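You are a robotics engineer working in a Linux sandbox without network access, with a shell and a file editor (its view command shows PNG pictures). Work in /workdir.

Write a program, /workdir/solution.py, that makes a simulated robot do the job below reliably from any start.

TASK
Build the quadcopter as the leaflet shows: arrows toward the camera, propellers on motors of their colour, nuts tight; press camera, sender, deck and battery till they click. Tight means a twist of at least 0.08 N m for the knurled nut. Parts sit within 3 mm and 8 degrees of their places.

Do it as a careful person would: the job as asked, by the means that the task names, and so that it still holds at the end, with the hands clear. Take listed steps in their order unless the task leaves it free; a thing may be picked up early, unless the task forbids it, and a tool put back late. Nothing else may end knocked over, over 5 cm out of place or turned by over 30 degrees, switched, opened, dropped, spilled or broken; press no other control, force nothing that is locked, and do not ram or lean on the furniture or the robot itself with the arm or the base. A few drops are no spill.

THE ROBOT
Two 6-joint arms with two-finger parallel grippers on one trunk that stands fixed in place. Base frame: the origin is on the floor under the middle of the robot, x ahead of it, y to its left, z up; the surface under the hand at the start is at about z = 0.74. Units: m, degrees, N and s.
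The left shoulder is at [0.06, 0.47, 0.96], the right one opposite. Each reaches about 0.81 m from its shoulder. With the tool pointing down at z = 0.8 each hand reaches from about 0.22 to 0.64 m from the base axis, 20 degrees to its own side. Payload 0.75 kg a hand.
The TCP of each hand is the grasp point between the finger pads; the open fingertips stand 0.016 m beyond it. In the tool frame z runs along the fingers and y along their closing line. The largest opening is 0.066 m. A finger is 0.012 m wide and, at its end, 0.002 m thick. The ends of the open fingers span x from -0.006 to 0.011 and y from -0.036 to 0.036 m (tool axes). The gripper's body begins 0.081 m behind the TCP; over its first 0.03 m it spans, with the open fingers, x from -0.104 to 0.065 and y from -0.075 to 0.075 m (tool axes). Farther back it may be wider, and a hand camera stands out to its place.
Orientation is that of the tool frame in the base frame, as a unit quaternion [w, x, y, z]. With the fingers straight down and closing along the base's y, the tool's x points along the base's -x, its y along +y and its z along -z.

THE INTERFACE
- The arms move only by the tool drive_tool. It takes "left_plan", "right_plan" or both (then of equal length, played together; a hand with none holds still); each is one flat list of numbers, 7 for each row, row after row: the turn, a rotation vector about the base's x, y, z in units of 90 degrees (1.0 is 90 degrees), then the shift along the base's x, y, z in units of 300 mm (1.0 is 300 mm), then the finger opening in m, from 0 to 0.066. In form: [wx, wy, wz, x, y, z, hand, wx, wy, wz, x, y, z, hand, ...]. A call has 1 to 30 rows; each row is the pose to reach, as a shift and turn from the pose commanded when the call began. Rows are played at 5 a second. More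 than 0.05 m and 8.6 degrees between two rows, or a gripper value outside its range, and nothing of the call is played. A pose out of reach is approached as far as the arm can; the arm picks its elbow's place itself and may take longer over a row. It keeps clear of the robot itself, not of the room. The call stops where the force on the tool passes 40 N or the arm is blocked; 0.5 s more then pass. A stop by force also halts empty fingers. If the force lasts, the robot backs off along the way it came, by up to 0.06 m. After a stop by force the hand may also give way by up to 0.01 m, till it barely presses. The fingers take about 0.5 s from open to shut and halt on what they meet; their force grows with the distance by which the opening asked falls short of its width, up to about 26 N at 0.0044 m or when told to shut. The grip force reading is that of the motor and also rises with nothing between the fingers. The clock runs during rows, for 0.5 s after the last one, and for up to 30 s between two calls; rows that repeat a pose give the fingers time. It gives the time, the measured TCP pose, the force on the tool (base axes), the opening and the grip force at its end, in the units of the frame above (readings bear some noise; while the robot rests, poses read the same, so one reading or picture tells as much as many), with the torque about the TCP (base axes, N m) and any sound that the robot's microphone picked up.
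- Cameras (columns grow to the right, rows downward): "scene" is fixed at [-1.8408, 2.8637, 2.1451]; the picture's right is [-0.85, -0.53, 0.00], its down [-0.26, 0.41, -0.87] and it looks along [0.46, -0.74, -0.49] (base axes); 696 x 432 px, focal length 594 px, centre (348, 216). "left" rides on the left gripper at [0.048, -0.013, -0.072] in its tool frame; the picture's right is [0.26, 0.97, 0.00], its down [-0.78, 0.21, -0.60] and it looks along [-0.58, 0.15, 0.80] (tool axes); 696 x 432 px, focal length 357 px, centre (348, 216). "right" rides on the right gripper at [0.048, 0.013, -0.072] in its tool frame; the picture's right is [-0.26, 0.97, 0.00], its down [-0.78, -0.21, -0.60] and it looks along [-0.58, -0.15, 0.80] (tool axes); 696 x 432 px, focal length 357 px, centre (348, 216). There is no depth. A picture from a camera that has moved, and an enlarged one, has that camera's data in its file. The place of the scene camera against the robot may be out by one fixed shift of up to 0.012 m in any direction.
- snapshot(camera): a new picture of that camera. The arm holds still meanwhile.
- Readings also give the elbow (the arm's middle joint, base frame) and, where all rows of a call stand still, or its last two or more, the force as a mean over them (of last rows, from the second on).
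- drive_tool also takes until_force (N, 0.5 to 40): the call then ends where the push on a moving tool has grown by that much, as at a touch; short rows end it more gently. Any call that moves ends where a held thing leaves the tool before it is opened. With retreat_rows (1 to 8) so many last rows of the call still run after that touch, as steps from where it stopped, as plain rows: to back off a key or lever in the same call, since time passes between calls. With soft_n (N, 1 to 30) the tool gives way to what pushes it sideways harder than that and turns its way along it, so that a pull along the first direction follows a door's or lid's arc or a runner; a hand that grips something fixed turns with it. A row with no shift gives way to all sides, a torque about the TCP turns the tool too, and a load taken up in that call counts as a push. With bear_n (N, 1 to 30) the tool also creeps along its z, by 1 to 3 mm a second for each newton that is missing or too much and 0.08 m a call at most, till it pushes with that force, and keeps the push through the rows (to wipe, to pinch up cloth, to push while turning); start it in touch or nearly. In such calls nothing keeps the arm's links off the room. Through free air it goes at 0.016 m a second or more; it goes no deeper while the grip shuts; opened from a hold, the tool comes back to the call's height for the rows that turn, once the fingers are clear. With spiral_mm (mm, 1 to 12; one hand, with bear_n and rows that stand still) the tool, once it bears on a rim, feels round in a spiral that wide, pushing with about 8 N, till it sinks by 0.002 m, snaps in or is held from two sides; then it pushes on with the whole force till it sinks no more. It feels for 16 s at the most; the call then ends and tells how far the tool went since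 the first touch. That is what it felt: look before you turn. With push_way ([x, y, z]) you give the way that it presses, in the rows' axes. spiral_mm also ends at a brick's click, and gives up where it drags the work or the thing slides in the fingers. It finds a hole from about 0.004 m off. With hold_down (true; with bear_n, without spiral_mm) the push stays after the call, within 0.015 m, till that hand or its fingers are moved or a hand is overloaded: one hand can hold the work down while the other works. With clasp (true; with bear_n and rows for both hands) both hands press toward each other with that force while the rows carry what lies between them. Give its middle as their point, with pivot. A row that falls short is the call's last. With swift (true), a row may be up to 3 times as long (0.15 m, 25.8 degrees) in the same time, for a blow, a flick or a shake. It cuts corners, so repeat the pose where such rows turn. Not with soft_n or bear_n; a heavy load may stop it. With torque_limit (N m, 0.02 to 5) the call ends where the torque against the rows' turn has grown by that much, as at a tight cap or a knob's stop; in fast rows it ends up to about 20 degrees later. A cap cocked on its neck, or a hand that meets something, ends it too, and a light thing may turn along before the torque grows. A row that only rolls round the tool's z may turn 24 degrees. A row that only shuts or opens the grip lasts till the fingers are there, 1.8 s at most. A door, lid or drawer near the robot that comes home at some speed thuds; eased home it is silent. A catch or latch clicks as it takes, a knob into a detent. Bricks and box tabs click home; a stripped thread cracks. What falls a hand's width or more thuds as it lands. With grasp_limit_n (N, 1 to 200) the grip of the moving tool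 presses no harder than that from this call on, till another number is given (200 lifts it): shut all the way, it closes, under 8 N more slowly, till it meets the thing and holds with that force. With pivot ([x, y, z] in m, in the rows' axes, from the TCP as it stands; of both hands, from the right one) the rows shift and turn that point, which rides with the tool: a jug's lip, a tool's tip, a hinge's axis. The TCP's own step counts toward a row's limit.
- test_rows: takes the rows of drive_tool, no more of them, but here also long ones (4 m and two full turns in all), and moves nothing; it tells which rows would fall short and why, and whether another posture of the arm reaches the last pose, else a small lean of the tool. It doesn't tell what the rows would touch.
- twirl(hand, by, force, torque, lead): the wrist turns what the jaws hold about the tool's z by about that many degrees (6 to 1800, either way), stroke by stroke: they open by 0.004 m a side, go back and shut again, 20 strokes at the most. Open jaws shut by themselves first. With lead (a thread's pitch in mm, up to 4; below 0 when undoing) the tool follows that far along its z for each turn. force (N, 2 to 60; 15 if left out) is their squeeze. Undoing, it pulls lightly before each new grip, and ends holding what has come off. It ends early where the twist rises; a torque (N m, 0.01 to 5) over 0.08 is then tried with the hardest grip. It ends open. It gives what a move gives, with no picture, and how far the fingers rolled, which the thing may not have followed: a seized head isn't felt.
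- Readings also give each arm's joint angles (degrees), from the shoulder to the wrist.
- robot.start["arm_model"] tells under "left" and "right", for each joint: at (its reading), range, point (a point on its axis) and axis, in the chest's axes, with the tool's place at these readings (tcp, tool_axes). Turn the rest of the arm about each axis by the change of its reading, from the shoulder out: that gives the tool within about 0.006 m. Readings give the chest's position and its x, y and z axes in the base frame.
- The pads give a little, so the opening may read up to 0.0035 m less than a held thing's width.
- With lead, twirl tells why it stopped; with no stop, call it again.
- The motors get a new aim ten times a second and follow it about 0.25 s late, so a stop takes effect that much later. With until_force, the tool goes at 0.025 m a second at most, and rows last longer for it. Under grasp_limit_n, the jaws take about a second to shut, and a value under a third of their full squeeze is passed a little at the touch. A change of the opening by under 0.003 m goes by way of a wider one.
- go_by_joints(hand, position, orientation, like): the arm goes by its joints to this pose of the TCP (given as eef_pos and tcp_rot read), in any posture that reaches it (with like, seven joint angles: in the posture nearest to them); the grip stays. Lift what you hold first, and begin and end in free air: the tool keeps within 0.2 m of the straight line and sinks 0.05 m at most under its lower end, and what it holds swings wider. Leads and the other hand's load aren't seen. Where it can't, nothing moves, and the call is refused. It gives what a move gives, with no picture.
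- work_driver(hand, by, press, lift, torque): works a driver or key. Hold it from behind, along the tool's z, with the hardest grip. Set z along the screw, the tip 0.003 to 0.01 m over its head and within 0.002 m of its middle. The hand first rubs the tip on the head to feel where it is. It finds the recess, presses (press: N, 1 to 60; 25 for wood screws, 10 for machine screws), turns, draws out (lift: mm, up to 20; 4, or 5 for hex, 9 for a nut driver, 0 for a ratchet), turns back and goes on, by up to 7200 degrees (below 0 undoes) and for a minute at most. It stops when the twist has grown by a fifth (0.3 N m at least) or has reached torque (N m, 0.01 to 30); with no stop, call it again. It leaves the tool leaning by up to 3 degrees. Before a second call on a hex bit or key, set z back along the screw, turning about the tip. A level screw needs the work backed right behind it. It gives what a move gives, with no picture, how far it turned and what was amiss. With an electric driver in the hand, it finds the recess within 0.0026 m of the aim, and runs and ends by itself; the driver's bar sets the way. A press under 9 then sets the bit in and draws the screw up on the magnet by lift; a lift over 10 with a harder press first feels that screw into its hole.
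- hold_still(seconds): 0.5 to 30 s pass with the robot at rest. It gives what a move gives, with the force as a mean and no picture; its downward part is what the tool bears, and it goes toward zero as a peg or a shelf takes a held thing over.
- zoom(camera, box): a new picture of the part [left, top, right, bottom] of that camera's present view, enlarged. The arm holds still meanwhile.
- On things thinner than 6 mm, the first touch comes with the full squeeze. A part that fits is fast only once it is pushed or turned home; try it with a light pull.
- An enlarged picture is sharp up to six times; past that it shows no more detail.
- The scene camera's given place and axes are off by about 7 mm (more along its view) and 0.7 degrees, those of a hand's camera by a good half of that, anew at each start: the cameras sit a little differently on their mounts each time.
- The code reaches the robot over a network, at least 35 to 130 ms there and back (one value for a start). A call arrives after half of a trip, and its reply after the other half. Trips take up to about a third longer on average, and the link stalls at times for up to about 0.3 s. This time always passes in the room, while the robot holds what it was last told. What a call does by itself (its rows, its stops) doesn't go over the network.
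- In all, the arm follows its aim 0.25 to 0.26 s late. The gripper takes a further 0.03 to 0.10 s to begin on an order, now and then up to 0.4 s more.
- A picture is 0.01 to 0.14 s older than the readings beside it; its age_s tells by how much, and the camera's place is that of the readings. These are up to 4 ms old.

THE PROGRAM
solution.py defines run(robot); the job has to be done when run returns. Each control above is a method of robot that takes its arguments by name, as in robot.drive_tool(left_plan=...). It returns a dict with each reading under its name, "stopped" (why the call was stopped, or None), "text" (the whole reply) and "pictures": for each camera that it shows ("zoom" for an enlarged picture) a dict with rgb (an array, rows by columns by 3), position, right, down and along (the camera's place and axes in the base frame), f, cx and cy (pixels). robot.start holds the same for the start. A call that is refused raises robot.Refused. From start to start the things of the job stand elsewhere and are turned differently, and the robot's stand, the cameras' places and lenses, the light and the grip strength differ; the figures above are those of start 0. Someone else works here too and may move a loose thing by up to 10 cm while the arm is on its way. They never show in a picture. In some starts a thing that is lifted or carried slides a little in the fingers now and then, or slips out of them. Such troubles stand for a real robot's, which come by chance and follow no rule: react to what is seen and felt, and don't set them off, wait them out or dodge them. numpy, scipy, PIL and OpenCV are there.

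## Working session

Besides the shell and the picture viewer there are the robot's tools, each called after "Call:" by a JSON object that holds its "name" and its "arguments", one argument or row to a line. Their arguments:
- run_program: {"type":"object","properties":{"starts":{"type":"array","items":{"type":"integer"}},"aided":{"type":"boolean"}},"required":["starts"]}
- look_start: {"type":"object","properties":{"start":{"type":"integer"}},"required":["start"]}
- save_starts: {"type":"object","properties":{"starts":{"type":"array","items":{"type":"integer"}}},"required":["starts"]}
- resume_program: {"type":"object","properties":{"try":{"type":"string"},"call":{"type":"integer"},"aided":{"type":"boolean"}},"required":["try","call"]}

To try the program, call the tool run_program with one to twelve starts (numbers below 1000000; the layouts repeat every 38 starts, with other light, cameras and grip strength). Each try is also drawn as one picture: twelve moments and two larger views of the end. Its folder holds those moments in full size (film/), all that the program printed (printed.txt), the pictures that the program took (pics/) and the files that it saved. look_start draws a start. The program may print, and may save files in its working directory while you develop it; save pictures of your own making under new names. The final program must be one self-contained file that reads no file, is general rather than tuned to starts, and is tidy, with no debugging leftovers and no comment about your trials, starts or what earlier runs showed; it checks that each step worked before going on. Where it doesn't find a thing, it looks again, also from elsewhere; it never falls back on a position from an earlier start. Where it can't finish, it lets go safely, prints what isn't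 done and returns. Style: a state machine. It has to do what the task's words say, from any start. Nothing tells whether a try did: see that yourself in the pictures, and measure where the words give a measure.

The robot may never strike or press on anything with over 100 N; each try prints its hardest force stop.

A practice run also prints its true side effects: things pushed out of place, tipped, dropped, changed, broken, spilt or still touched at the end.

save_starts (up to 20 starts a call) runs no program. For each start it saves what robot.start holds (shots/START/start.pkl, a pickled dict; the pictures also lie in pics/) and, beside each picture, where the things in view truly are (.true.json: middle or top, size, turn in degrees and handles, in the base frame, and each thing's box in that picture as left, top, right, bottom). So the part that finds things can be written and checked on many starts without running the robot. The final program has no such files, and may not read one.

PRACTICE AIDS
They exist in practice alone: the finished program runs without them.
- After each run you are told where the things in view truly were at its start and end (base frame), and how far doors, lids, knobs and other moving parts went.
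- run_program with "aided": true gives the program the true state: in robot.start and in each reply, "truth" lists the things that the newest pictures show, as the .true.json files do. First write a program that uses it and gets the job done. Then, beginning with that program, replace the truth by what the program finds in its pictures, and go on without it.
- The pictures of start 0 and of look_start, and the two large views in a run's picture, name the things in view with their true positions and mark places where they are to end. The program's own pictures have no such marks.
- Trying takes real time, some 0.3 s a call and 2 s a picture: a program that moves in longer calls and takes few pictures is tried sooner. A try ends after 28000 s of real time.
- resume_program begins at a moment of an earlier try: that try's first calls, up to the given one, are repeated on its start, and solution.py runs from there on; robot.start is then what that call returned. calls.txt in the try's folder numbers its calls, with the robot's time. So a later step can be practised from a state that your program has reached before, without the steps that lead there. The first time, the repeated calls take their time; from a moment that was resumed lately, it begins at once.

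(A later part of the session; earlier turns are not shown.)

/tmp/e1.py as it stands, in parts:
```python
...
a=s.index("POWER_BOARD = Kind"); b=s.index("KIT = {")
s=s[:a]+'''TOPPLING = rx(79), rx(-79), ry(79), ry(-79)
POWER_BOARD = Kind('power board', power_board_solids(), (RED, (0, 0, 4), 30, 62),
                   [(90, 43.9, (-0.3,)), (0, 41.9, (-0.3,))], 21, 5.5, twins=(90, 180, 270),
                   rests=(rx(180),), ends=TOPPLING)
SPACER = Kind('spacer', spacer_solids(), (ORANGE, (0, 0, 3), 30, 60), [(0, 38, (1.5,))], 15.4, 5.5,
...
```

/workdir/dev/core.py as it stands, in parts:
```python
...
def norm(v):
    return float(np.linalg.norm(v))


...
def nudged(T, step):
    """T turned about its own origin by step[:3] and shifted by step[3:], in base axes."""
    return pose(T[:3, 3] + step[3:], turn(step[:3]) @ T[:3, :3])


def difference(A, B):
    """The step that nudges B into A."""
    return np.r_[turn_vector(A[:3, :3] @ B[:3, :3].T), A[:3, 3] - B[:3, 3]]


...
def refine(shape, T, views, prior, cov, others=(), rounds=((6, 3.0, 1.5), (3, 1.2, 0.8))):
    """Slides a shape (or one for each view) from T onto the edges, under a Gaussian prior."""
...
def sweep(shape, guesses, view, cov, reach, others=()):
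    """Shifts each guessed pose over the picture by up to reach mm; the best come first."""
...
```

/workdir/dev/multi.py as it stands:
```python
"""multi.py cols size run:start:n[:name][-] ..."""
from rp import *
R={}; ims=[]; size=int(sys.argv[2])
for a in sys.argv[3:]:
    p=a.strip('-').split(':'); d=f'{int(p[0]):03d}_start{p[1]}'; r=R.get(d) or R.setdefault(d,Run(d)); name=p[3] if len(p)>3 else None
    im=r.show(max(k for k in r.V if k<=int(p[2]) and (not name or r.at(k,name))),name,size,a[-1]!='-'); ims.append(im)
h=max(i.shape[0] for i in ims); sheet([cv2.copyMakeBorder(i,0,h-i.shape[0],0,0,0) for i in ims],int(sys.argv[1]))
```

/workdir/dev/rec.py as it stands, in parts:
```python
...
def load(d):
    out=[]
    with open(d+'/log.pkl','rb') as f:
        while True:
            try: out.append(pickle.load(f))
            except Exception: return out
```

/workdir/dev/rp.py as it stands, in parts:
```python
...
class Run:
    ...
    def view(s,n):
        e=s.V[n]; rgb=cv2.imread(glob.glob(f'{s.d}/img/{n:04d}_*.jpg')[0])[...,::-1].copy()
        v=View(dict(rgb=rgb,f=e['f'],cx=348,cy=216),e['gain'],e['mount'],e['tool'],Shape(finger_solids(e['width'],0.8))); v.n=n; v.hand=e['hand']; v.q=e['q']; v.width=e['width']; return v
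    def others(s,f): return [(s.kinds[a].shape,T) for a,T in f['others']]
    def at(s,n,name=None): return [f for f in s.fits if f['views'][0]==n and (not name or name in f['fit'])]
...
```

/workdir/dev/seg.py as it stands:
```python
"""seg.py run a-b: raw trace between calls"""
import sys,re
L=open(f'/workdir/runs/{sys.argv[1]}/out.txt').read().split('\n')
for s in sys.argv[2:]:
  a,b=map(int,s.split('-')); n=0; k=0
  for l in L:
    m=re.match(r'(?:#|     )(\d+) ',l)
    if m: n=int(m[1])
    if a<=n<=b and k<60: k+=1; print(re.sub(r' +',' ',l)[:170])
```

```bash
cd /workdir/dev; cat > t_screw.py <<'E'
from rp import *
import sys
for d in sorted(glob.glob('/workdir/runs/'+sys.argv[1]+'_start*')):
    L=load(d); out=None; k=0; ws=[]
    for e in L:
        x=e['r']
        if e['tag']!='screw':
            if out: print(d[-2:],out)
            out=None; k=0; ws=[]; continue
        if 'right_width' not in x or e['name']!='drive_tool': continue
        h='right' if 'right_plan' in e['kw'] else 'left'; w=x[h+'_width']*1e3; tz=x[h+'_wrist_torque'][2]; q=x[h+'_joint angles'][-1]
        if 'torque_limit' in e['kw']:
            k+=1; ws.append(w)
            if x['stopped']: out=(out or '')+f"#{e['n']} k{k} wmin{min(ws[:-1] or [0]):.1f} q{q:.0f} w{w:.1f} t{tz:.2f} {x.get('heard') or ''}"
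        elif out and w<20: out+=f' |{q:.0f} {w:.1f} {tz:.2f}'
E
python t_screw.py 023 | cut -c1-200; python - <<'E'
from rec import load
L=load('/workdir/runs/023_start14'); print(L[705]['r']['text'][:900])
E
ls ../runs/023_start14 | grep -v state | head -20
```

```text
10 #677 k7 wmin14.7 q-9 w15.0 t-0.04  |-7 14.7 0.01 |-6 14.7 0.09 |-3 14.7 0.03 |-1 14.7 0.16
10 #761 k7 wmin14.7 q2 w14.7 t-0.05  |0 14.7 0.07 |-3 14.7 0.01 |-5 14.7 0.11 |-7 14.7 0.11 |-9 14.7 0.15#769 k8 wmin14.7 q158 w15.0 t-0.01  |157 15.0 0.11 |155 15.0 0.09 |152 15.0 0.06 |150 15.0 0.12
10 #842 k7 wmin14.7 q-18 w14.7 t-0.14  |-17 14.7 0.14 |-15 14.7 0.18
10 #896 k7 wmin14.7 q-7 w15.8 t-0.04  |-6 15.5 0.11 |-3 15.5 0.06 |-0 15.2 0.02 |2 15.0 0.02 |5 15.0 0.06#907 k8 wmin14.7 q-162 w15.0 t-0.12  |-162 14.7 0.12 |-159 14.7 0.18
14 #705 k7 wmin14.8 q-15 w14.8 t-0.13  |-15 14.8 0.06 |-12 14.8 0.10 |-10 14.8 0.10 |-8 14.8 0.13 |-5 14.8 0.11#716 k8 wmin14.8 q-138 w10.4 t-0.09 
14 #829 k7 wmin14.8 q-6 w14.8 t-0.10  |-7 14.8 0.09 |-10 14.8 0.07 |-11 14.8 0.15
14 #985 k7 wmin14.8 q2 w14.8 t-0.15  |3 14.8 0.13 |5 14.8 0.15
16 #696 k7 wmin14.8 q-5 w15.8 t-0.18  |-5 15.8 0.11 |-3 15.8 0.15
16 #786 k7 wmin14.6 q16 w15.0 t-0.07  |16 14.9 0.21
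16 #849 k7 wmin14.8 q-14 w14.9 t-0.14  |-14 14.8 0.21
16 #914 k7 wmin14.8 q-7 w14.8 t-0.12  |-7 14.6 0.13 |-5 14.8 0.28
t2 #750 k7 wmin14.8 q1 w14.8 t-0.14  |1 14.8 0.14 |4 14.8 0.12 |6 14.8 0.17
t2 #862 k7 wmin14.8 q2 w14.8 t-0.14  |1 14.8 0.05 |-1 14.8 0.10 |-3 14.8 0.16
t2 #954 k7 wmin14.8 q28 w13.9 t-0.10  |26 13.6 0.02 |24 13.0 0.12 |22 12.5 -0.01 |19 12.2 0.06 |17 11.9 0.09#965 k8 wmin13.9 q163 w15.1 t-0.14  |163 14.8 0.11 |160 14.8 0.18
t2 #1148 k7 wmin14.8 q-11 w14.8 t-0.10  |-10 14.8 0.13 |-8 14.8 0.19
29 #656 k7 wmin14.8 q-5 w14.8 t-0.13  |-4 14.8 0.10 |-2 14.8 0.12 |0 14.8 0.21
29 #715 k7 wmin14.8 q16 w15.0 t-0.13  |17 15.0 0.02 |19 15.0 0.18
29 #770 k7 wmin14.8 q15 w14.8 t-0.13  |14 14.8 0.12 |12 14.8 0.17
29 #829 k7 wmin14.8 q15 w14.8 t-0.12  |14 14.8 0.06 |12 14.8 0.18
t3 #630 k7 wmin14.7 q-4 w15.0 t-0.07  |-2 15.0 0.02 |0 15.0 0.08 |3 15.0 0.12 |5 15.0 0.17
t3 #715 k7 wmin14.7 q6 w14.7 t-0.11  |8 14.7 0.14
t3 #774 k7 wmin14.7 q-10 w14.7 t-0.16  |-10 14.7 0.19
t3 #1018 k7 wmin14.7 q-10 w14.7 t-0.12  |-10 14.7 0.15
31 #730 k7 wmin14.6 q-6 w13.4 t-0.18  |-6 13.4 0.01 |-3 13.0 0.05 |-1 12.6 0.08 |1 12.4 0.09 |4 12.0 0.14#741 k8 wmin13.4 q-145 w15.1 t0.02  |-144 15.1 0.06 |-141 15.1 0.10 |-139 15.1 0.08 |-136 15.1 
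31 #889 k7 wmin14.8 q-3 w14.6 t-0.18  |-3 14.6 0.10 |-6 14.6 0.14
31 #973 k7 wmin14.6 q9 w0.0 t0.01 
t4 #667 k7 wmin14.9 q-5 w14.9 t-0.09  |-4 14.9 0.13 |-1 14.9 0.09 |1 14.9 0.11 |3 14.9 0.09 |6 14.9 0.14#678 k8 wmin14.9 q-164 w15.5 t-0.04  |-162 15.2 -0.03 |-160 14.9 0.05 |-158 14.9 -0.01 |-156 14.
t4 #783 k7 wmin14.9 q2 w14.9 t-0.14  |2 14.9 0.09 |5 14.9 0.11 |7 14.9 0.18
t4 #839 k7 wmin14.9 q-3 w14.5 t-0.08  |-2 14.5 0.17
t4 #902 k7 wmin14.9 q-10 w14.9 t-0.13  |-9 14.9 0.16
t6 #697 k7 wmin14.7 q-23 w14.7 t-0.13  |-23 14.7 0.14
t6 #760 k7 wmin14.7 q23 w14.7 t-0.16  |23 14.7 0.10 |26 14.7 0.11 |28 14.7 0.10 |30 14.7 0.24
t6 #835 k7 wmin14.7 q-3 w15.2 t-0.13  |-3 15.2 0.10 |-6 15.2 0.09 |-8 15.2 0.13 |-11 15.2 0.13 |-13 15.2 0.16#846 k8 wmin14.7 q163 w15.0 t-0.09  |161 15.0 -0.01 |159 14.7 0.01 |158 14.7 0.13 |155 14.7
t6 #945 k7 wmin14.7 q10 w14.7 t-0.05  |9 14.7 0.10 |6 14.7 0.10 |4 14.7 0.07 |2 14.7 0.15
t7 #637 k7 wmin14.7 q-0 w15.2 t-0.07  |-2 15.2 0.02 |-4 15.0 0.07 |-7 14.7 0.06 |-9 14.7 0.09 |-11 14.7 0.13#648 k8 wmin14.7 q162 w14.7 t-0.08  |162 14.7 0.14
t7 #708 k7 wmin14.7 q-12 w14.7 t-0.17  |-12 14.7 0.11 |-10 14.7 0.21
t7 #768 k7 wmin14.7 q-11 w15.6 t-0.12  |-11 15.6 0.09 |-8 15.4 0.07 |-5 15.4 0.02 |-3 15.2 0.03 |0 15.0 0.01#776 k8 wmin14.7 q-162 w15.0 t0.00  |-161 15.0 0.13 |-160 15.0 0.31
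t7 #868 k7 wmin14.7 q7 w14.7 t-0.14  |6 14.7 0.12 |4 14.7 0.13 |1 14.7 0.12 |-1 14.7 0.16
time: 809.1
left_eef_pos: [0.3007, 0.4712, 1.02]
left_tcp_rot: [0.009, 0.0, 1.0, 0.013]
left_contact_force: [-0.5, 1.0, 0.2]
left_wrist_torque: [0.0, -0.02, 0.02]
left_width: 0.066
left_grasp_force: 0.1
left_joint angles: [0.9, -22.5, 0.0, 120.3, -1.5, 81.3, 1.1]
left_elbow: [-0.0001, 0.4709, 1.2601]
right_eef_pos: [0.3493, -0.0668, 0.7989]
right_tcp_rot: [0.006, -0.568, 0.823, 0.005]
right_contact_force: [0.9, 1.5, 0.9]
right_wrist_torque: [-0.08, 0.02, -0.13]
right_width: 0.0148
right_grasp_force: 32.9
right_joint angles: [54.2, 39.4, 0.0, 81.7, 0.4, 58.1, -15.2]
right_elbow: [0.1981, -0.278, 1.1539]
right joints allow a turn about the tool's z of: [190.0, -150.0]
chest position: [-0.0, -0.0001, 0.96]
chest axes: [[1.0, 0.0, 0.0], [0.0, 1.0, 0.0], [0.0, 0.0, 1.0]]
stopped in row 10 (right hand): the torque grew by the amount asked; the commanded pose is now the measured one
calls.txt
film
film.png
fits.pkl
img
log.pkl
out.txt
pics
printed.txt
solution.py
```

```bash
cd /workdir/dev; grep -n "def slack" -A14 ../src/a_geom.py; python - <<'E' | head -40
from rp import *
for d in sorted(glob.glob('/workdir/runs/023_start*')):
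    L=load(d); A={}
    for e in L:
        x=e['r']
        if e['tag']!='screw' or e['name']!='drive_tool' or x['stopped']: continue
        h='right' if 'right_plan' in e['kw'] else 'left'; w=x[h+'_width']*1e3; tz=x[h+'_wrist_torque'][2]; n=len(e['kw'][h+'_plan'])//7
        if n>10: A.setdefault((h[0],'torque_limit' in e['kw']),[]).append(tz)
        o='left' if h=='right' else 'right'; A.setdefault(('idle'+o[0],0),[]).append(x[o+'_wrist_torque'][2])
    print(d[-2:],' '.join(f'{k[0]}{"+" if k[1] else "-"} {np.mean(v):.3f}±{np.std(v):.3f}' for k,v in sorted(A.items())))
E
tail -c 1500 ../runs/023_start10/printed.txt
```

```text
180:def slack(hand, q):
181-    """How far each joint sags under gravity, and how far friction keeps it behind its aim."""
182-    links = np.array(link_poses(hand, q))
183-    joints = links[:, :3, 3]
184-    middles = np.r_[(joints[:5] + joints[1:6]) / 2, joints[5:6]]
185-    weights = 9.81e-3 * np.array([0, 0.8, 0.35, 0.4, 0.15, 0.8])
186-    load = np.array([links[i, :3, :3] @ JOINT_AXES[i]
187-                     @ np.cross(UP, weights[i:] @ (middles[i:] - joints[i])) for i in range(6)])
188-    return (load * [0, 0.141, 0.107, 0.7, 0.3, 0],
189-            np.array([0.1, 0.33 + 0.064 * load[1], 0.44, 0.17, 0.22, 0.22]))
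10 idlel- 0.001±0.021 idler- 0.001±0.018 l- -0.001±0.016 l+ 0.022±0.016 r- -0.007±0.029 r+ 0.004±0.029
14 idlel- 0.002±0.023 idler- 0.004±0.020 l- 0.021±0.025 l+ 0.027±0.020 r- -0.003±0.032 r+ 0.033±0.030
16 idlel- -0.004±0.017 idler- -0.004±0.017 l- -0.001±0.030 l+ 0.038±0.021 r- -0.001±0.029 r+ 0.005±0.028
t2 idlel- 0.002±0.026 idler- -0.002±0.021 l- -0.000±0.027 l+ 0.014±0.025 r- 0.007±0.027 r+ -0.017±0.033
29 idlel- 0.000±0.018 idler- -0.006±0.023 l- 0.007±0.023 l+ 0.014±0.026 r- -0.006±0.019 r+ 0.025±0.021
t3 idlel- -0.002±0.018 idler- -0.002±0.020 l- 0.003±0.016 l+ 0.013±0.028 r- 0.016±0.030 r+ 0.007±0.029
31 idlel- -0.003±0.017 idler- -0.011±0.021 l- 0.009±0.008 l+ 0.033±0.024 r- 0.002±0.024 r+ 0.030±0.034
t4 idlel- -0.005±0.022 r- 0.011±0.024 r+ 0.017±0.033
t6 idlel- 0.000±0.019 idler- -0.004±0.022 l- 0.000±0.022 l+ 0.017±0.020 r- 0.006±0.018 r+ 0.013±0.031
t7 idlel- 0.003±0.019 idler- -0.013±0.019 l- -0.001±0.025 l+ 0.011±0.025 r- 0.001±0.028 r+ 0.030±0.041
left 0 2896s cpu 159
```

```bash
cd /workdir/dev
cat > tn.py <<'E'
"""tn.py run name x,y a-b [thr]: truth changes of the named thing nearest to (x,y), tracked"""
import sys,numpy as np
from rec import load
L=load('/workdir/runs/'+sys.argv[1]); p=np.array(eval(sys.argv[3]),float); a,b=map(int,sys.argv[4].split('-')); last=None; k=0
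for e in L[a:b]:
    c=[x for x in e['r'].get('truth') or [] if sys.argv[2] in x['name'] and np.linalg.norm(np.array(x['centre'][:2])*1e3-p)<45]
    if not c: continue
    x=min(c,key=lambda x:np.linalg.norm(np.array(x['centre'][:2])*1e3-p)); s=np.r_[np.array(x['centre'])*1000,x['yaw'],x['tilt']]; p=s[:2]
    if last is None or np.abs(s-last).max()>float((sys.argv+[2])[5]):
        last=s; k+=1
        if k<25: print(e['n'],e['tag'],s.round().astype(int).tolist(),end=' | ')
print()
E
python tn.py 023_start3 'blue prop' 381,40 700-1092; python tn.py 023_start3 'blue prop' 495,-163 700-1092; python tn.py 023_start3 nut 381,40 790-1092 3; python seg.py 023_start3 778-790;  grep -A1 MOVE ../runs/023_start3/out.txt | grep -v '^--' | paste - - | tail -14 | sed 's/  */ /g' | cut -c6-150
```

```text
700 screw [357, 22, 774, 81, 0] | 715 screw [381, 38, 774, 75, 0] | 751 screw [378, 36, 774, 75, 0] | 774 screw [381, 40, 774, 73, 0] | 799 release [381, 40, 774, 88, 0] | 834 recover [384, 40, 774, 87, 0] | 994 screw [385, 43, 774, 86, 0] | 1012 screw [387, 45, 778, 85, 1] | 1013 screw [387, 46, 774, 85, 0] | 1018 screw [390, 45, 774, 84, 0] | 1072 insert [388, 48, 774, 84, 0] | 
700 screw [495, -164, 774, -98, 0] | 715 screw [498, -162, 774, -104, 0] | 774 screw [495, -163, 774, -105, 0] | 1004 screw [492, -161, 774, -107, 0] | 1018 screw [491, -164, 774, -109, 0] | 1071 insert [489, -161, 774, -109, 0] | 
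790 carry [377, 33, 809, 174, 2] | 795 insert [379, 36, 794, 173, 3] | 799 release [348, 20, 748, 22, 90] | 857 grasp [347, 21, 749, -9, 91] | 888 grasp [346, 21, 771, -9, 90] | 890 carry [328, -4, 772, -59, 89] | 892 set_down [329, -1, 757, -60, 90] | 893 set_down [329, -2, 750, -60, 90] | 920 grasp [328, -2, 769, -60, 90] | 
#778 choose 2331s
MOVE nut right cost 2.3 tilt 15 15 gaps 13.0 13.0 from [ 686.7 -395.6 743.2] to [382.8 37.3 782.3] seat
#778 approach 2332s
 780 nut q0.72 s75 [ -0. -0.2 -10.5 2.2 -0.8 0.2]
#781 grasp 2337s
 782 nut q0.43 s87 [ 0.1 -0.3 2. 0.2 0.2 -0.1]
 786 nut q0.55 s57 [-0.1 -0.1 5.1 0.6 0.1 0.1]
 789 nut q0.61 s45 [ 0.2 -2.7 0. 1.6 -0.4 0.1]
#790 carry 2348s
nut left cost 11.7 tilt 44 45 gaps 8.0 13.0 from [357.8 24.8 752.3] to [395.2 207. 752.3] spot	#822 approach 2446s
nut left cost 0.5 tilt 5 5 gaps 13.0 13.0 from [353.3 22.6 740. ] to [386.9 44.5 783. ] seat	#844 approach 2513s
nut left cost 14.6 tilt 0 0 gaps 13.0 13.0 from [352. 25.6 751.7] to [390. 210. 756.] spot	#846 approach 2521s
nut left cost 14.8 tilt 8 9 gaps 13.0 13.0 from [354.5 23. 751.8] to [390. 294. 756.] spot	#860 approach 2544s
nut left cost 0.1 tilt 1 0 gaps 13.0 13.0 from [349. 23.2 739.8] to [387.5 44.4 782.4] seat	#862 approach 2555s
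nut left cost 11.9 tilt 41 48 gaps 13.0 8.0 from [349.3 22.7 751.9] to [384.8 249. 752.3] spot	#864 approach 2561s
nut right cost 21.5 tilt 15 0 gaps 8.0 13.0 from [352.7 29.4 748.3] to [339.2 3. 748.3] spot	#876 approach 2603s
nut left cost 14.4 tilt 45 45 gaps 13.0 13.0 from [337.9 3.4 747.7] to [390. 294. 744.] spot	#901 approach 2652s
nut left cost 18.6 tilt 0 0 gaps 13.0 13.0 from [337.9 4.4 748.3] to [384.8 255. 752.3] spot	#913 approach 2681s
nut left cost 14.4 tilt 45 45 gaps 13.0 13.0 from [383. 255.4 752. ] to [334. 56. 740.] spot	#932 approach 2718s
nut left cost 14.7 tilt 41 50 gaps 13.0 13.0 from [383.9 255.4 749.7] to [390. 210. 744.] spot	#934 approach 2726s
nut left cost 0.0 tilt 1 0 gaps 13.0 13.0 from [388.3 207.9 743. ] to [387.6 44.1 782.9] seat	#954 approach 2753s
battery left cost 4.5 tilt 20 20 gaps 13.0 13.0 from [455.1 384.5 739.9] to [443.8 -54.8 781.8] seat	#1022 approach 2939s
battery left cost 3.5 tilt 20 21 gaps 0.0 13.0 from [441.3 -56.1 800. ] to [443.9 -56.2 782.1] seat	#1061 carry 3059s
```

```bash
cd /workdir/dev; python multi.py 4 330 23:31:1008:nut 23:31:1019:nut 23:31:1077:nut 23:31:1180:nut 23:14:992:nut 23:14:1004:nut 23:14:1083:nut 23:14:1140:nut 23:2:798:nut 23:6:626:nut 23:7:804:nut 23:16:949:battery
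```

```text
(no output)
```

View /tmp/m.png

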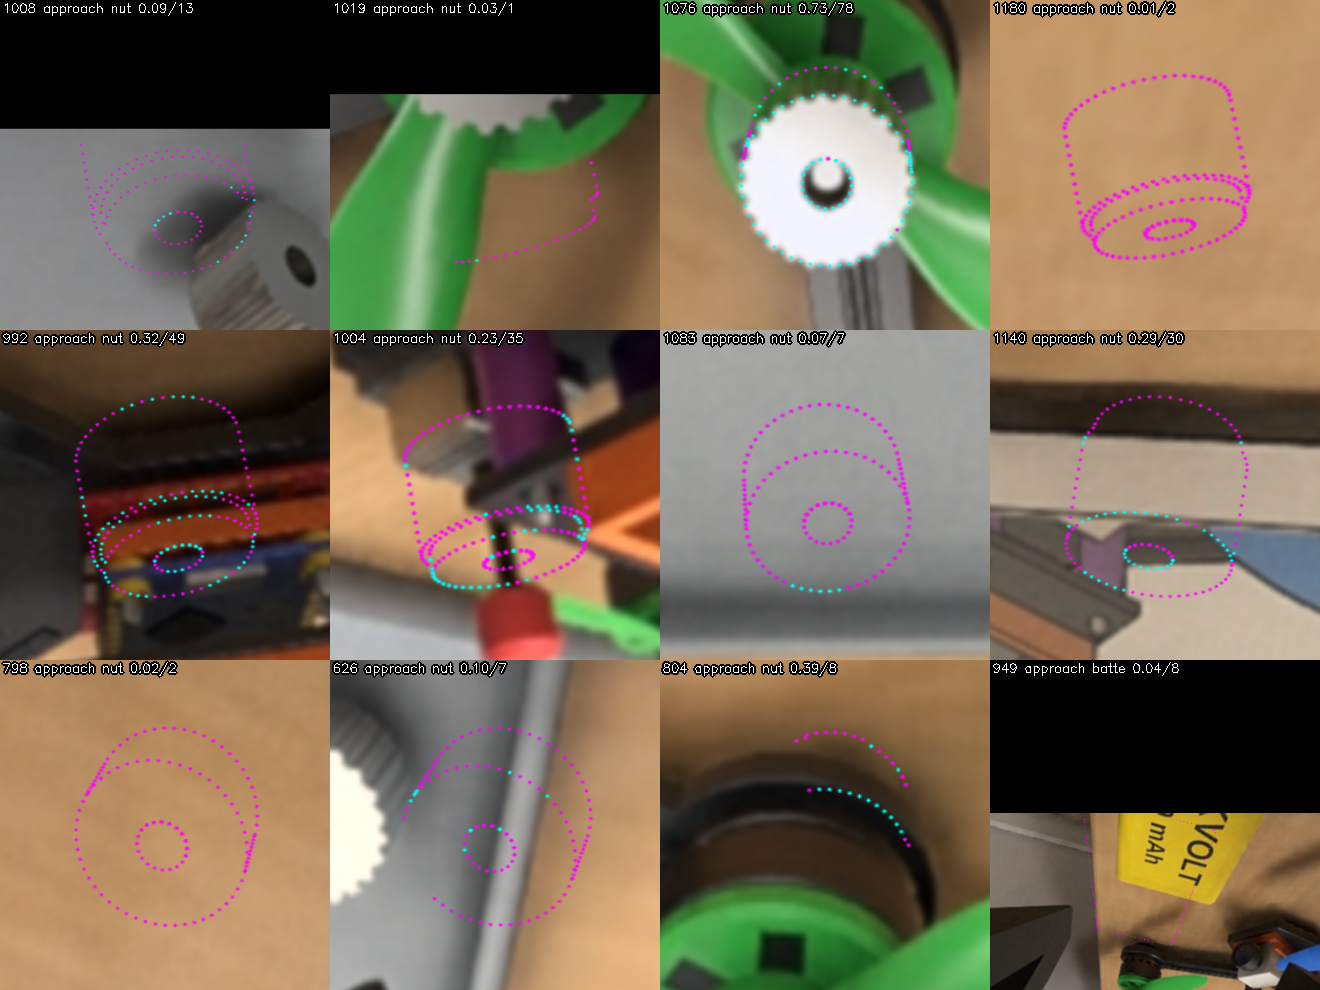

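```bash
cd /workdir/dev; cat > t_q.py <<'E'
import pickle,glob,numpy as np,sys
Q={}
for run in sys.argv[1:]:
  for d in sorted(glob.glob(f'/workdir/runs/{run}_start*')):
    with open(d+'/fits.pkl','rb') as f:
        while True:
            try: e=pickle.load(f)
            except Exception: break
            if 'fit' in e and e['tag'] not in('survey','calibrate'):
                k=e['fit'].replace('green p','p').replace('blue p','p')+('' if abs(e['T'][2,2])>0.8 else '/ly')
                Q.setdefault(k,{}).setdefault({'align':'insert','set_down':'insert'}.get(e['tag'],e['tag']),[]).append((e['q'],e['support'],d[14:],e['views'][0]))
pickle.dump(Q,open('/tmp/q.pkl','wb'))
for k in sorted(Q):
    print(f'{k:14}',' '.join(f"{s[:4]}({len(v)}) "+'/'.join(f'{100*x:.0f}' for x in np.percentile([a[0] for a in v],[2,10,50])) for s,v in sorted(Q[k].items())))
E
python t_q.py 021 022 023; python - <<'E'
import pickle
Q=pickle.load(open('/tmp/q.pkl','rb'))
for k,s,t in(('frame','insert',0.33),('frame','inspect',0.33),('frame','screw',0.35),('nut','inspect',.55),('nut','approach',.55),('nut/ly','approach',.55),('nut/ly','inspect',.55)):
    o={}
    for q,su,d,n in Q[k][s]:
        if 0.18<q<t and d[:3]!='021': o.setdefault((d.replace('_start',':'),n//30),f"{d.replace('_start',':')[1:]}:{n} {q:.2f}/{su:.0f}")
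    print(k,s,', '.join(list(o.values())[:30]))
E
```

```text
battery        appr(33) 16/43/65 chec(26) 44/50/60 gras(83) 31/36/53 inse(132) 27/32/41 insp(21) 41/47/56
battery/ly     appr(8) 28/33/46 gras(29) 21/24/32 inse(11) 21/24/26 insp(7) 32/34/38
camera         appr(37) 4/57/69 gras(98) 31/47/60 inse(196) 47/48/65 insp(28) 50/58/72
camera/ly      appr(14) 41/49/64 gras(34) 22/29/48 inse(7) 27/29/52 insp(6) 42/46/57
deck           appr(30) 0/53/67 chec(26) 33/35/44 gras(79) 34/50/64 inse(133) 55/56/63 insp(23) 55/59/69
flight board   appr(45) 6/16/54 gras(89) 17/45/59 inse(398) 42/51/56 insp(18) 39/44/50
flight board/ly inse(5) 16/17/22 insp(6) 0/0/0
frame          appr(141) 38/44/57 chec(206) 35/41/53 gras(119) 0/28/56 inse(3252) 21/44/58 insp(358) 40/47/57 scre(520) 39/48/58 sear(159) 2/6/42
nut            appr(154) 2/19/76 chec(97) 54/64/74 gras(348) 33/44/68 inse(491) 39/52/70 insp(92) 22/52/75
nut/ly         appr(23) 0/6/54 gras(51) 39/45/55 inse(15) 43/51/65 insp(15) 33/41/57
power board    appr(29) 31/47/56 gras(83) 20/46/55 inse(160) 44/48/59 insp(19) 48/50/57
power board/ly inse(5) 22/23/50 insp(8) 0/1/6
propeller      appr(96) 67/71/78 chec(102) 5/62/77 gras(286) 47/58/70 inse(953) 12/49/68 insp(79) 33/71/77
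sender         appr(26) 46/49/60 gras(69) 36/41/54 inse(128) 47/49/59 insp(20) 57/57/62
sender/ly      appr(16) 11/12/17 gras(10) 34/39/54 inse(2) 40/41/48 insp(2) 55/56/60
spacer         appr(24) 79/81/88 gras(72) 67/75/84 inse(147) 62/66/79 insp(19) 65/67/73
standoff       appr(83) 31/58/69 gras(243) 43/49/68 inse(581) 22/34/57 insp(72) 34/39/54
standoff/ly    appr(5) 48/53/68 gras(12) 52/53/66 inse(1) 76/76/76 insp(1) 54/54/54
frame insert 23:16:714 0.26/9, 23:2:768 0.23/33, 23:3:731 0.33/34, 23:4:80 0.28/112, 23:4:858 0.24/42
frame inspect 
frame screw 
nut inspect 22:0:208 0.52/73, 22:8:133 0.47/66, 23:14:645 0.33/35, 23:2:787 0.24/25, 23:3:802 0.19/19, 23:31:1006 0.35/50
nut approach 22:0:137 0.55/57, 23:14:648 0.36/39, 23:14:992 0.32/49, 23:14:1140 0.29/30, 23:3:806 0.25/27, 23:3:819 0.29/31, 23:3:845 0.33/35, 23:31:807 0.36/38, 23:31:985 0.26/19, 23:31:1008 0.24/33, 23:7:804 0.39/8
nut/ly approach 22:0:188 0.25/25, 22:0:239 0.51/22, 22:5:124 0.54/27, 22:8:115 0.34/33, 23:2:973 0.34/32, 23:3:914 0.49/64, 23:3:935 0.53/49
nut/ly inspect 22:0:186 0.43/56, 22:0:237 0.31/31, 22:5:94 0.52/47, 22:5:173 0.40/45, 22:8:164 0.49/64, 23:2:994 0.52/49, 23:3:931 0.49/64
```

```bash
cd /workdir/dev; python - <<'E' 2>&1 | head -60
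from rp import *
np.set_printoptions(precision=1,suppress=True)
for d,n in(('023_start2',768),('023_start3',731),('023_start4',80),('023_start4',858)):
    r=Run(d); f=r.at(n,'frame')[0]; v=r.view(n); S=r.kinds['frame'].shape; T=f['guess']; oth=r.others(f)
    print(d,n,[(round(x['q'],2),x['reach']) for x in r.at(n,'frame')], 'next',[round(x['q'],2) for k in range(n+1,n+7) for x in r.at(k,'frame')])
    for sc,G,g in sweep(S,[nudged(T,[0,0,a,0,0,0]) for a in(0,-4.8,4.8)],v,f['cov'],12,oth):
        x=refine(S,G,[v],g,f['cov'],oth); print('   ',round(sc,2),difference(G,T),round(x.quality,2),round(x.support),difference(x.T,T))
    x=refine(S,T,[v],T,f['cov'],oth,rounds=((16,8,3),(6,3,1.5),(3,1.2,0.8))); print('  direct',round(x.quality,2),round(x.support),difference(x.T,T))
    for sc,G,g in sweep(S,[nudged(T,[0,0,a,0,0,0]) for a in(0,-1.5,1.5,3,-3)],v,f['cov'],12,oth)[:3]:
        x=refine(S,G,[v],g,f['cov'],oth); print('  5',round(sc,2),difference(G,T),round(x.quality,2),round(x.support),difference(x.T,T))
E
python multi.py 2 680 23:3:731 23:4:80 23:4:858 23:16:714
```

```text
023_start2 768 [(np.float64(0.23), 12), (np.float64(0.22), 3)] next [np.float64(0.18), np.float64(0.19), np.float64(0.18), np.float64(0.18), np.float64(0.14), np.float64(0.16)]
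    0.41 [ 0.   0.   0.   3.3 -1.2  0. ] 0.24 36 [ 0.  -0.1 -0.   4.3 -0.6 -0.7]
    0.37 [ 0.   0.  -4.8  2.1  2.1  0. ] 0.22 35 [ 0.2 -0.2 -5.6  2.1  2.1 -0.1]
    0.25 [0.  0.  4.8 1.8 6.  0. ] 0.13 21 [-0.1  0.   6.2  2.1  7.7 -0.9]
  direct 0.5 105 [-0.2 -0.1 -1.5  1.5  0.4  0.2]
  5 0.54 [ 0.   0.  -1.5  2.8  1.4  0. ] 0.5 107 [-0.2 -0.1 -1.5  1.5  0.4  0.3]
  5 0.42 [ 0.   0.  -3.   7.2 -1.3  0. ] 0.2 25 [-0.1  0.  -4.   7.6 -3.1 -0.2]
  5 0.41 [ 0.   0.   0.   3.3 -1.2  0. ] 0.24 36 [ 0.  -0.1 -0.   4.3 -0.6 -0.7]
023_start3 731 [(np.float64(0.33), 12), (np.float64(0.4), 3)] next [np.float64(0.45), np.float64(0.48), np.float64(0.46)]
    0.25 [ 0.   0.  -4.8  7.3  1.9  0. ] 0.13 15 [ 0.2 -0.5 -4.8  9.2  2.1  1. ]
    0.23 [ 0.   0.   0.   9.7 -2.8  0. ] 0.08 10 [ 0.2 -0.3 -0.9  9.5 -3.7  1.2]
    0.18 [ 0.   0.   4.8  9.5 13.9  0.1] 0.1 12 [ 0.  -0.1  3.3 11.7 14.4  0.2]
  direct 0.04 7 [ 0.1 -0.   1.4 -2.4  4.3 -0.2]
  5 0.26 [ 0.   0.  -1.5 11.6  1.4  0. ] 0.12 12 [ 0.1 -0.3 -2.7 12.9  0.8  0.5]
  5 0.23 [ 0.   0.  -3.   7.6 -0.5  0. ] 0.11 14 [ 0.1 -0.2 -3.7  8.1  1.3  1.1]
  5 0.23 [ 0.   0.   0.   9.7 -2.8  0. ] 0.08 10 [ 0.2 -0.3 -0.9  9.5 -3.7  1.2]
023_start4 80 [(np.float64(0.28), 3)] next []
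    0.58 [0. 0. 0. 0. 0. 0.] 0.29 116 [-0.1  0.3  0.1  0.1  0.1  0.1]
    0.49 [-0.  -0.  -4.8 -2.1 -0.1 -0.6] 0.21 78 [ 0.3 -0.1 -4.8 -2.4  0.2 -0.4]
    0.4 [ 0.  -0.   4.8  4.8 -1.3 -0.2] 0.19 75 [-0.2 -0.3  3.9  4.8 -0.7  0.4]
  direct 0.29 116 [-0.2  0.9  0.1  0.2  0.1  0.1]
  5 0.59 [-0.  -0.  -1.5 -1.   0.3  0. ] 0.31 119 [-0.1  1.  -1.3 -1.   0.2 -0.1]
  5 0.58 [0. 0. 0. 0. 0. 0.] 0.29 116 [-0.1  0.3  0.1  0.1  0.1  0.1]
  5 0.54 [-0.  -0.  -3.  -0.5  1.6  1.4] 0.19 73 [-0.2  0.1 -2.5 -1.3  1.3  1. ]
023_start4 858 [(np.float64(0.24), 12), (np.float64(0.32), 3)] next [np.float64(0.34), np.float64(0.34), np.float64(0.36)]
    0.44 [0.  0.  0.  5.7 1.  0. ] 0.25 43 [ 0.1  0.1  0.6  4.3  2.7 -1.1]
    0.28 [ 0.   0.   4.8  5.8 -3.8  0. ] 0.16 27 [ 0.1 -0.   3.9  6.4 -4.3  0.4]
    0.21 [ 0.   0.  -4.8  2.6  8.3  0. ] 0.1 14 [-0.  -0.1 -3.2  0.8  9.2  0.1]
  direct 0.33 63 [0.  0.1 0.7 2.3 0.8 0.2]
  5 0.44 [0.  0.  0.  5.7 1.  0. ] 0.25 43 [ 0.1  0.1  0.6  4.3  2.7 -1.1]
  5 0.41 [ 0.   0.   1.5  0.8 -0.8 -0. ] 0.33 58 [ 0.  -0.   0.7  2.4  0.9  0. ]
  5 0.32 [ 0.   0.  -1.5  8.3 -2.2  0. ] 0.23 40 [ 0.   0.  -1.4  5.3 -2.1  0.4]
```

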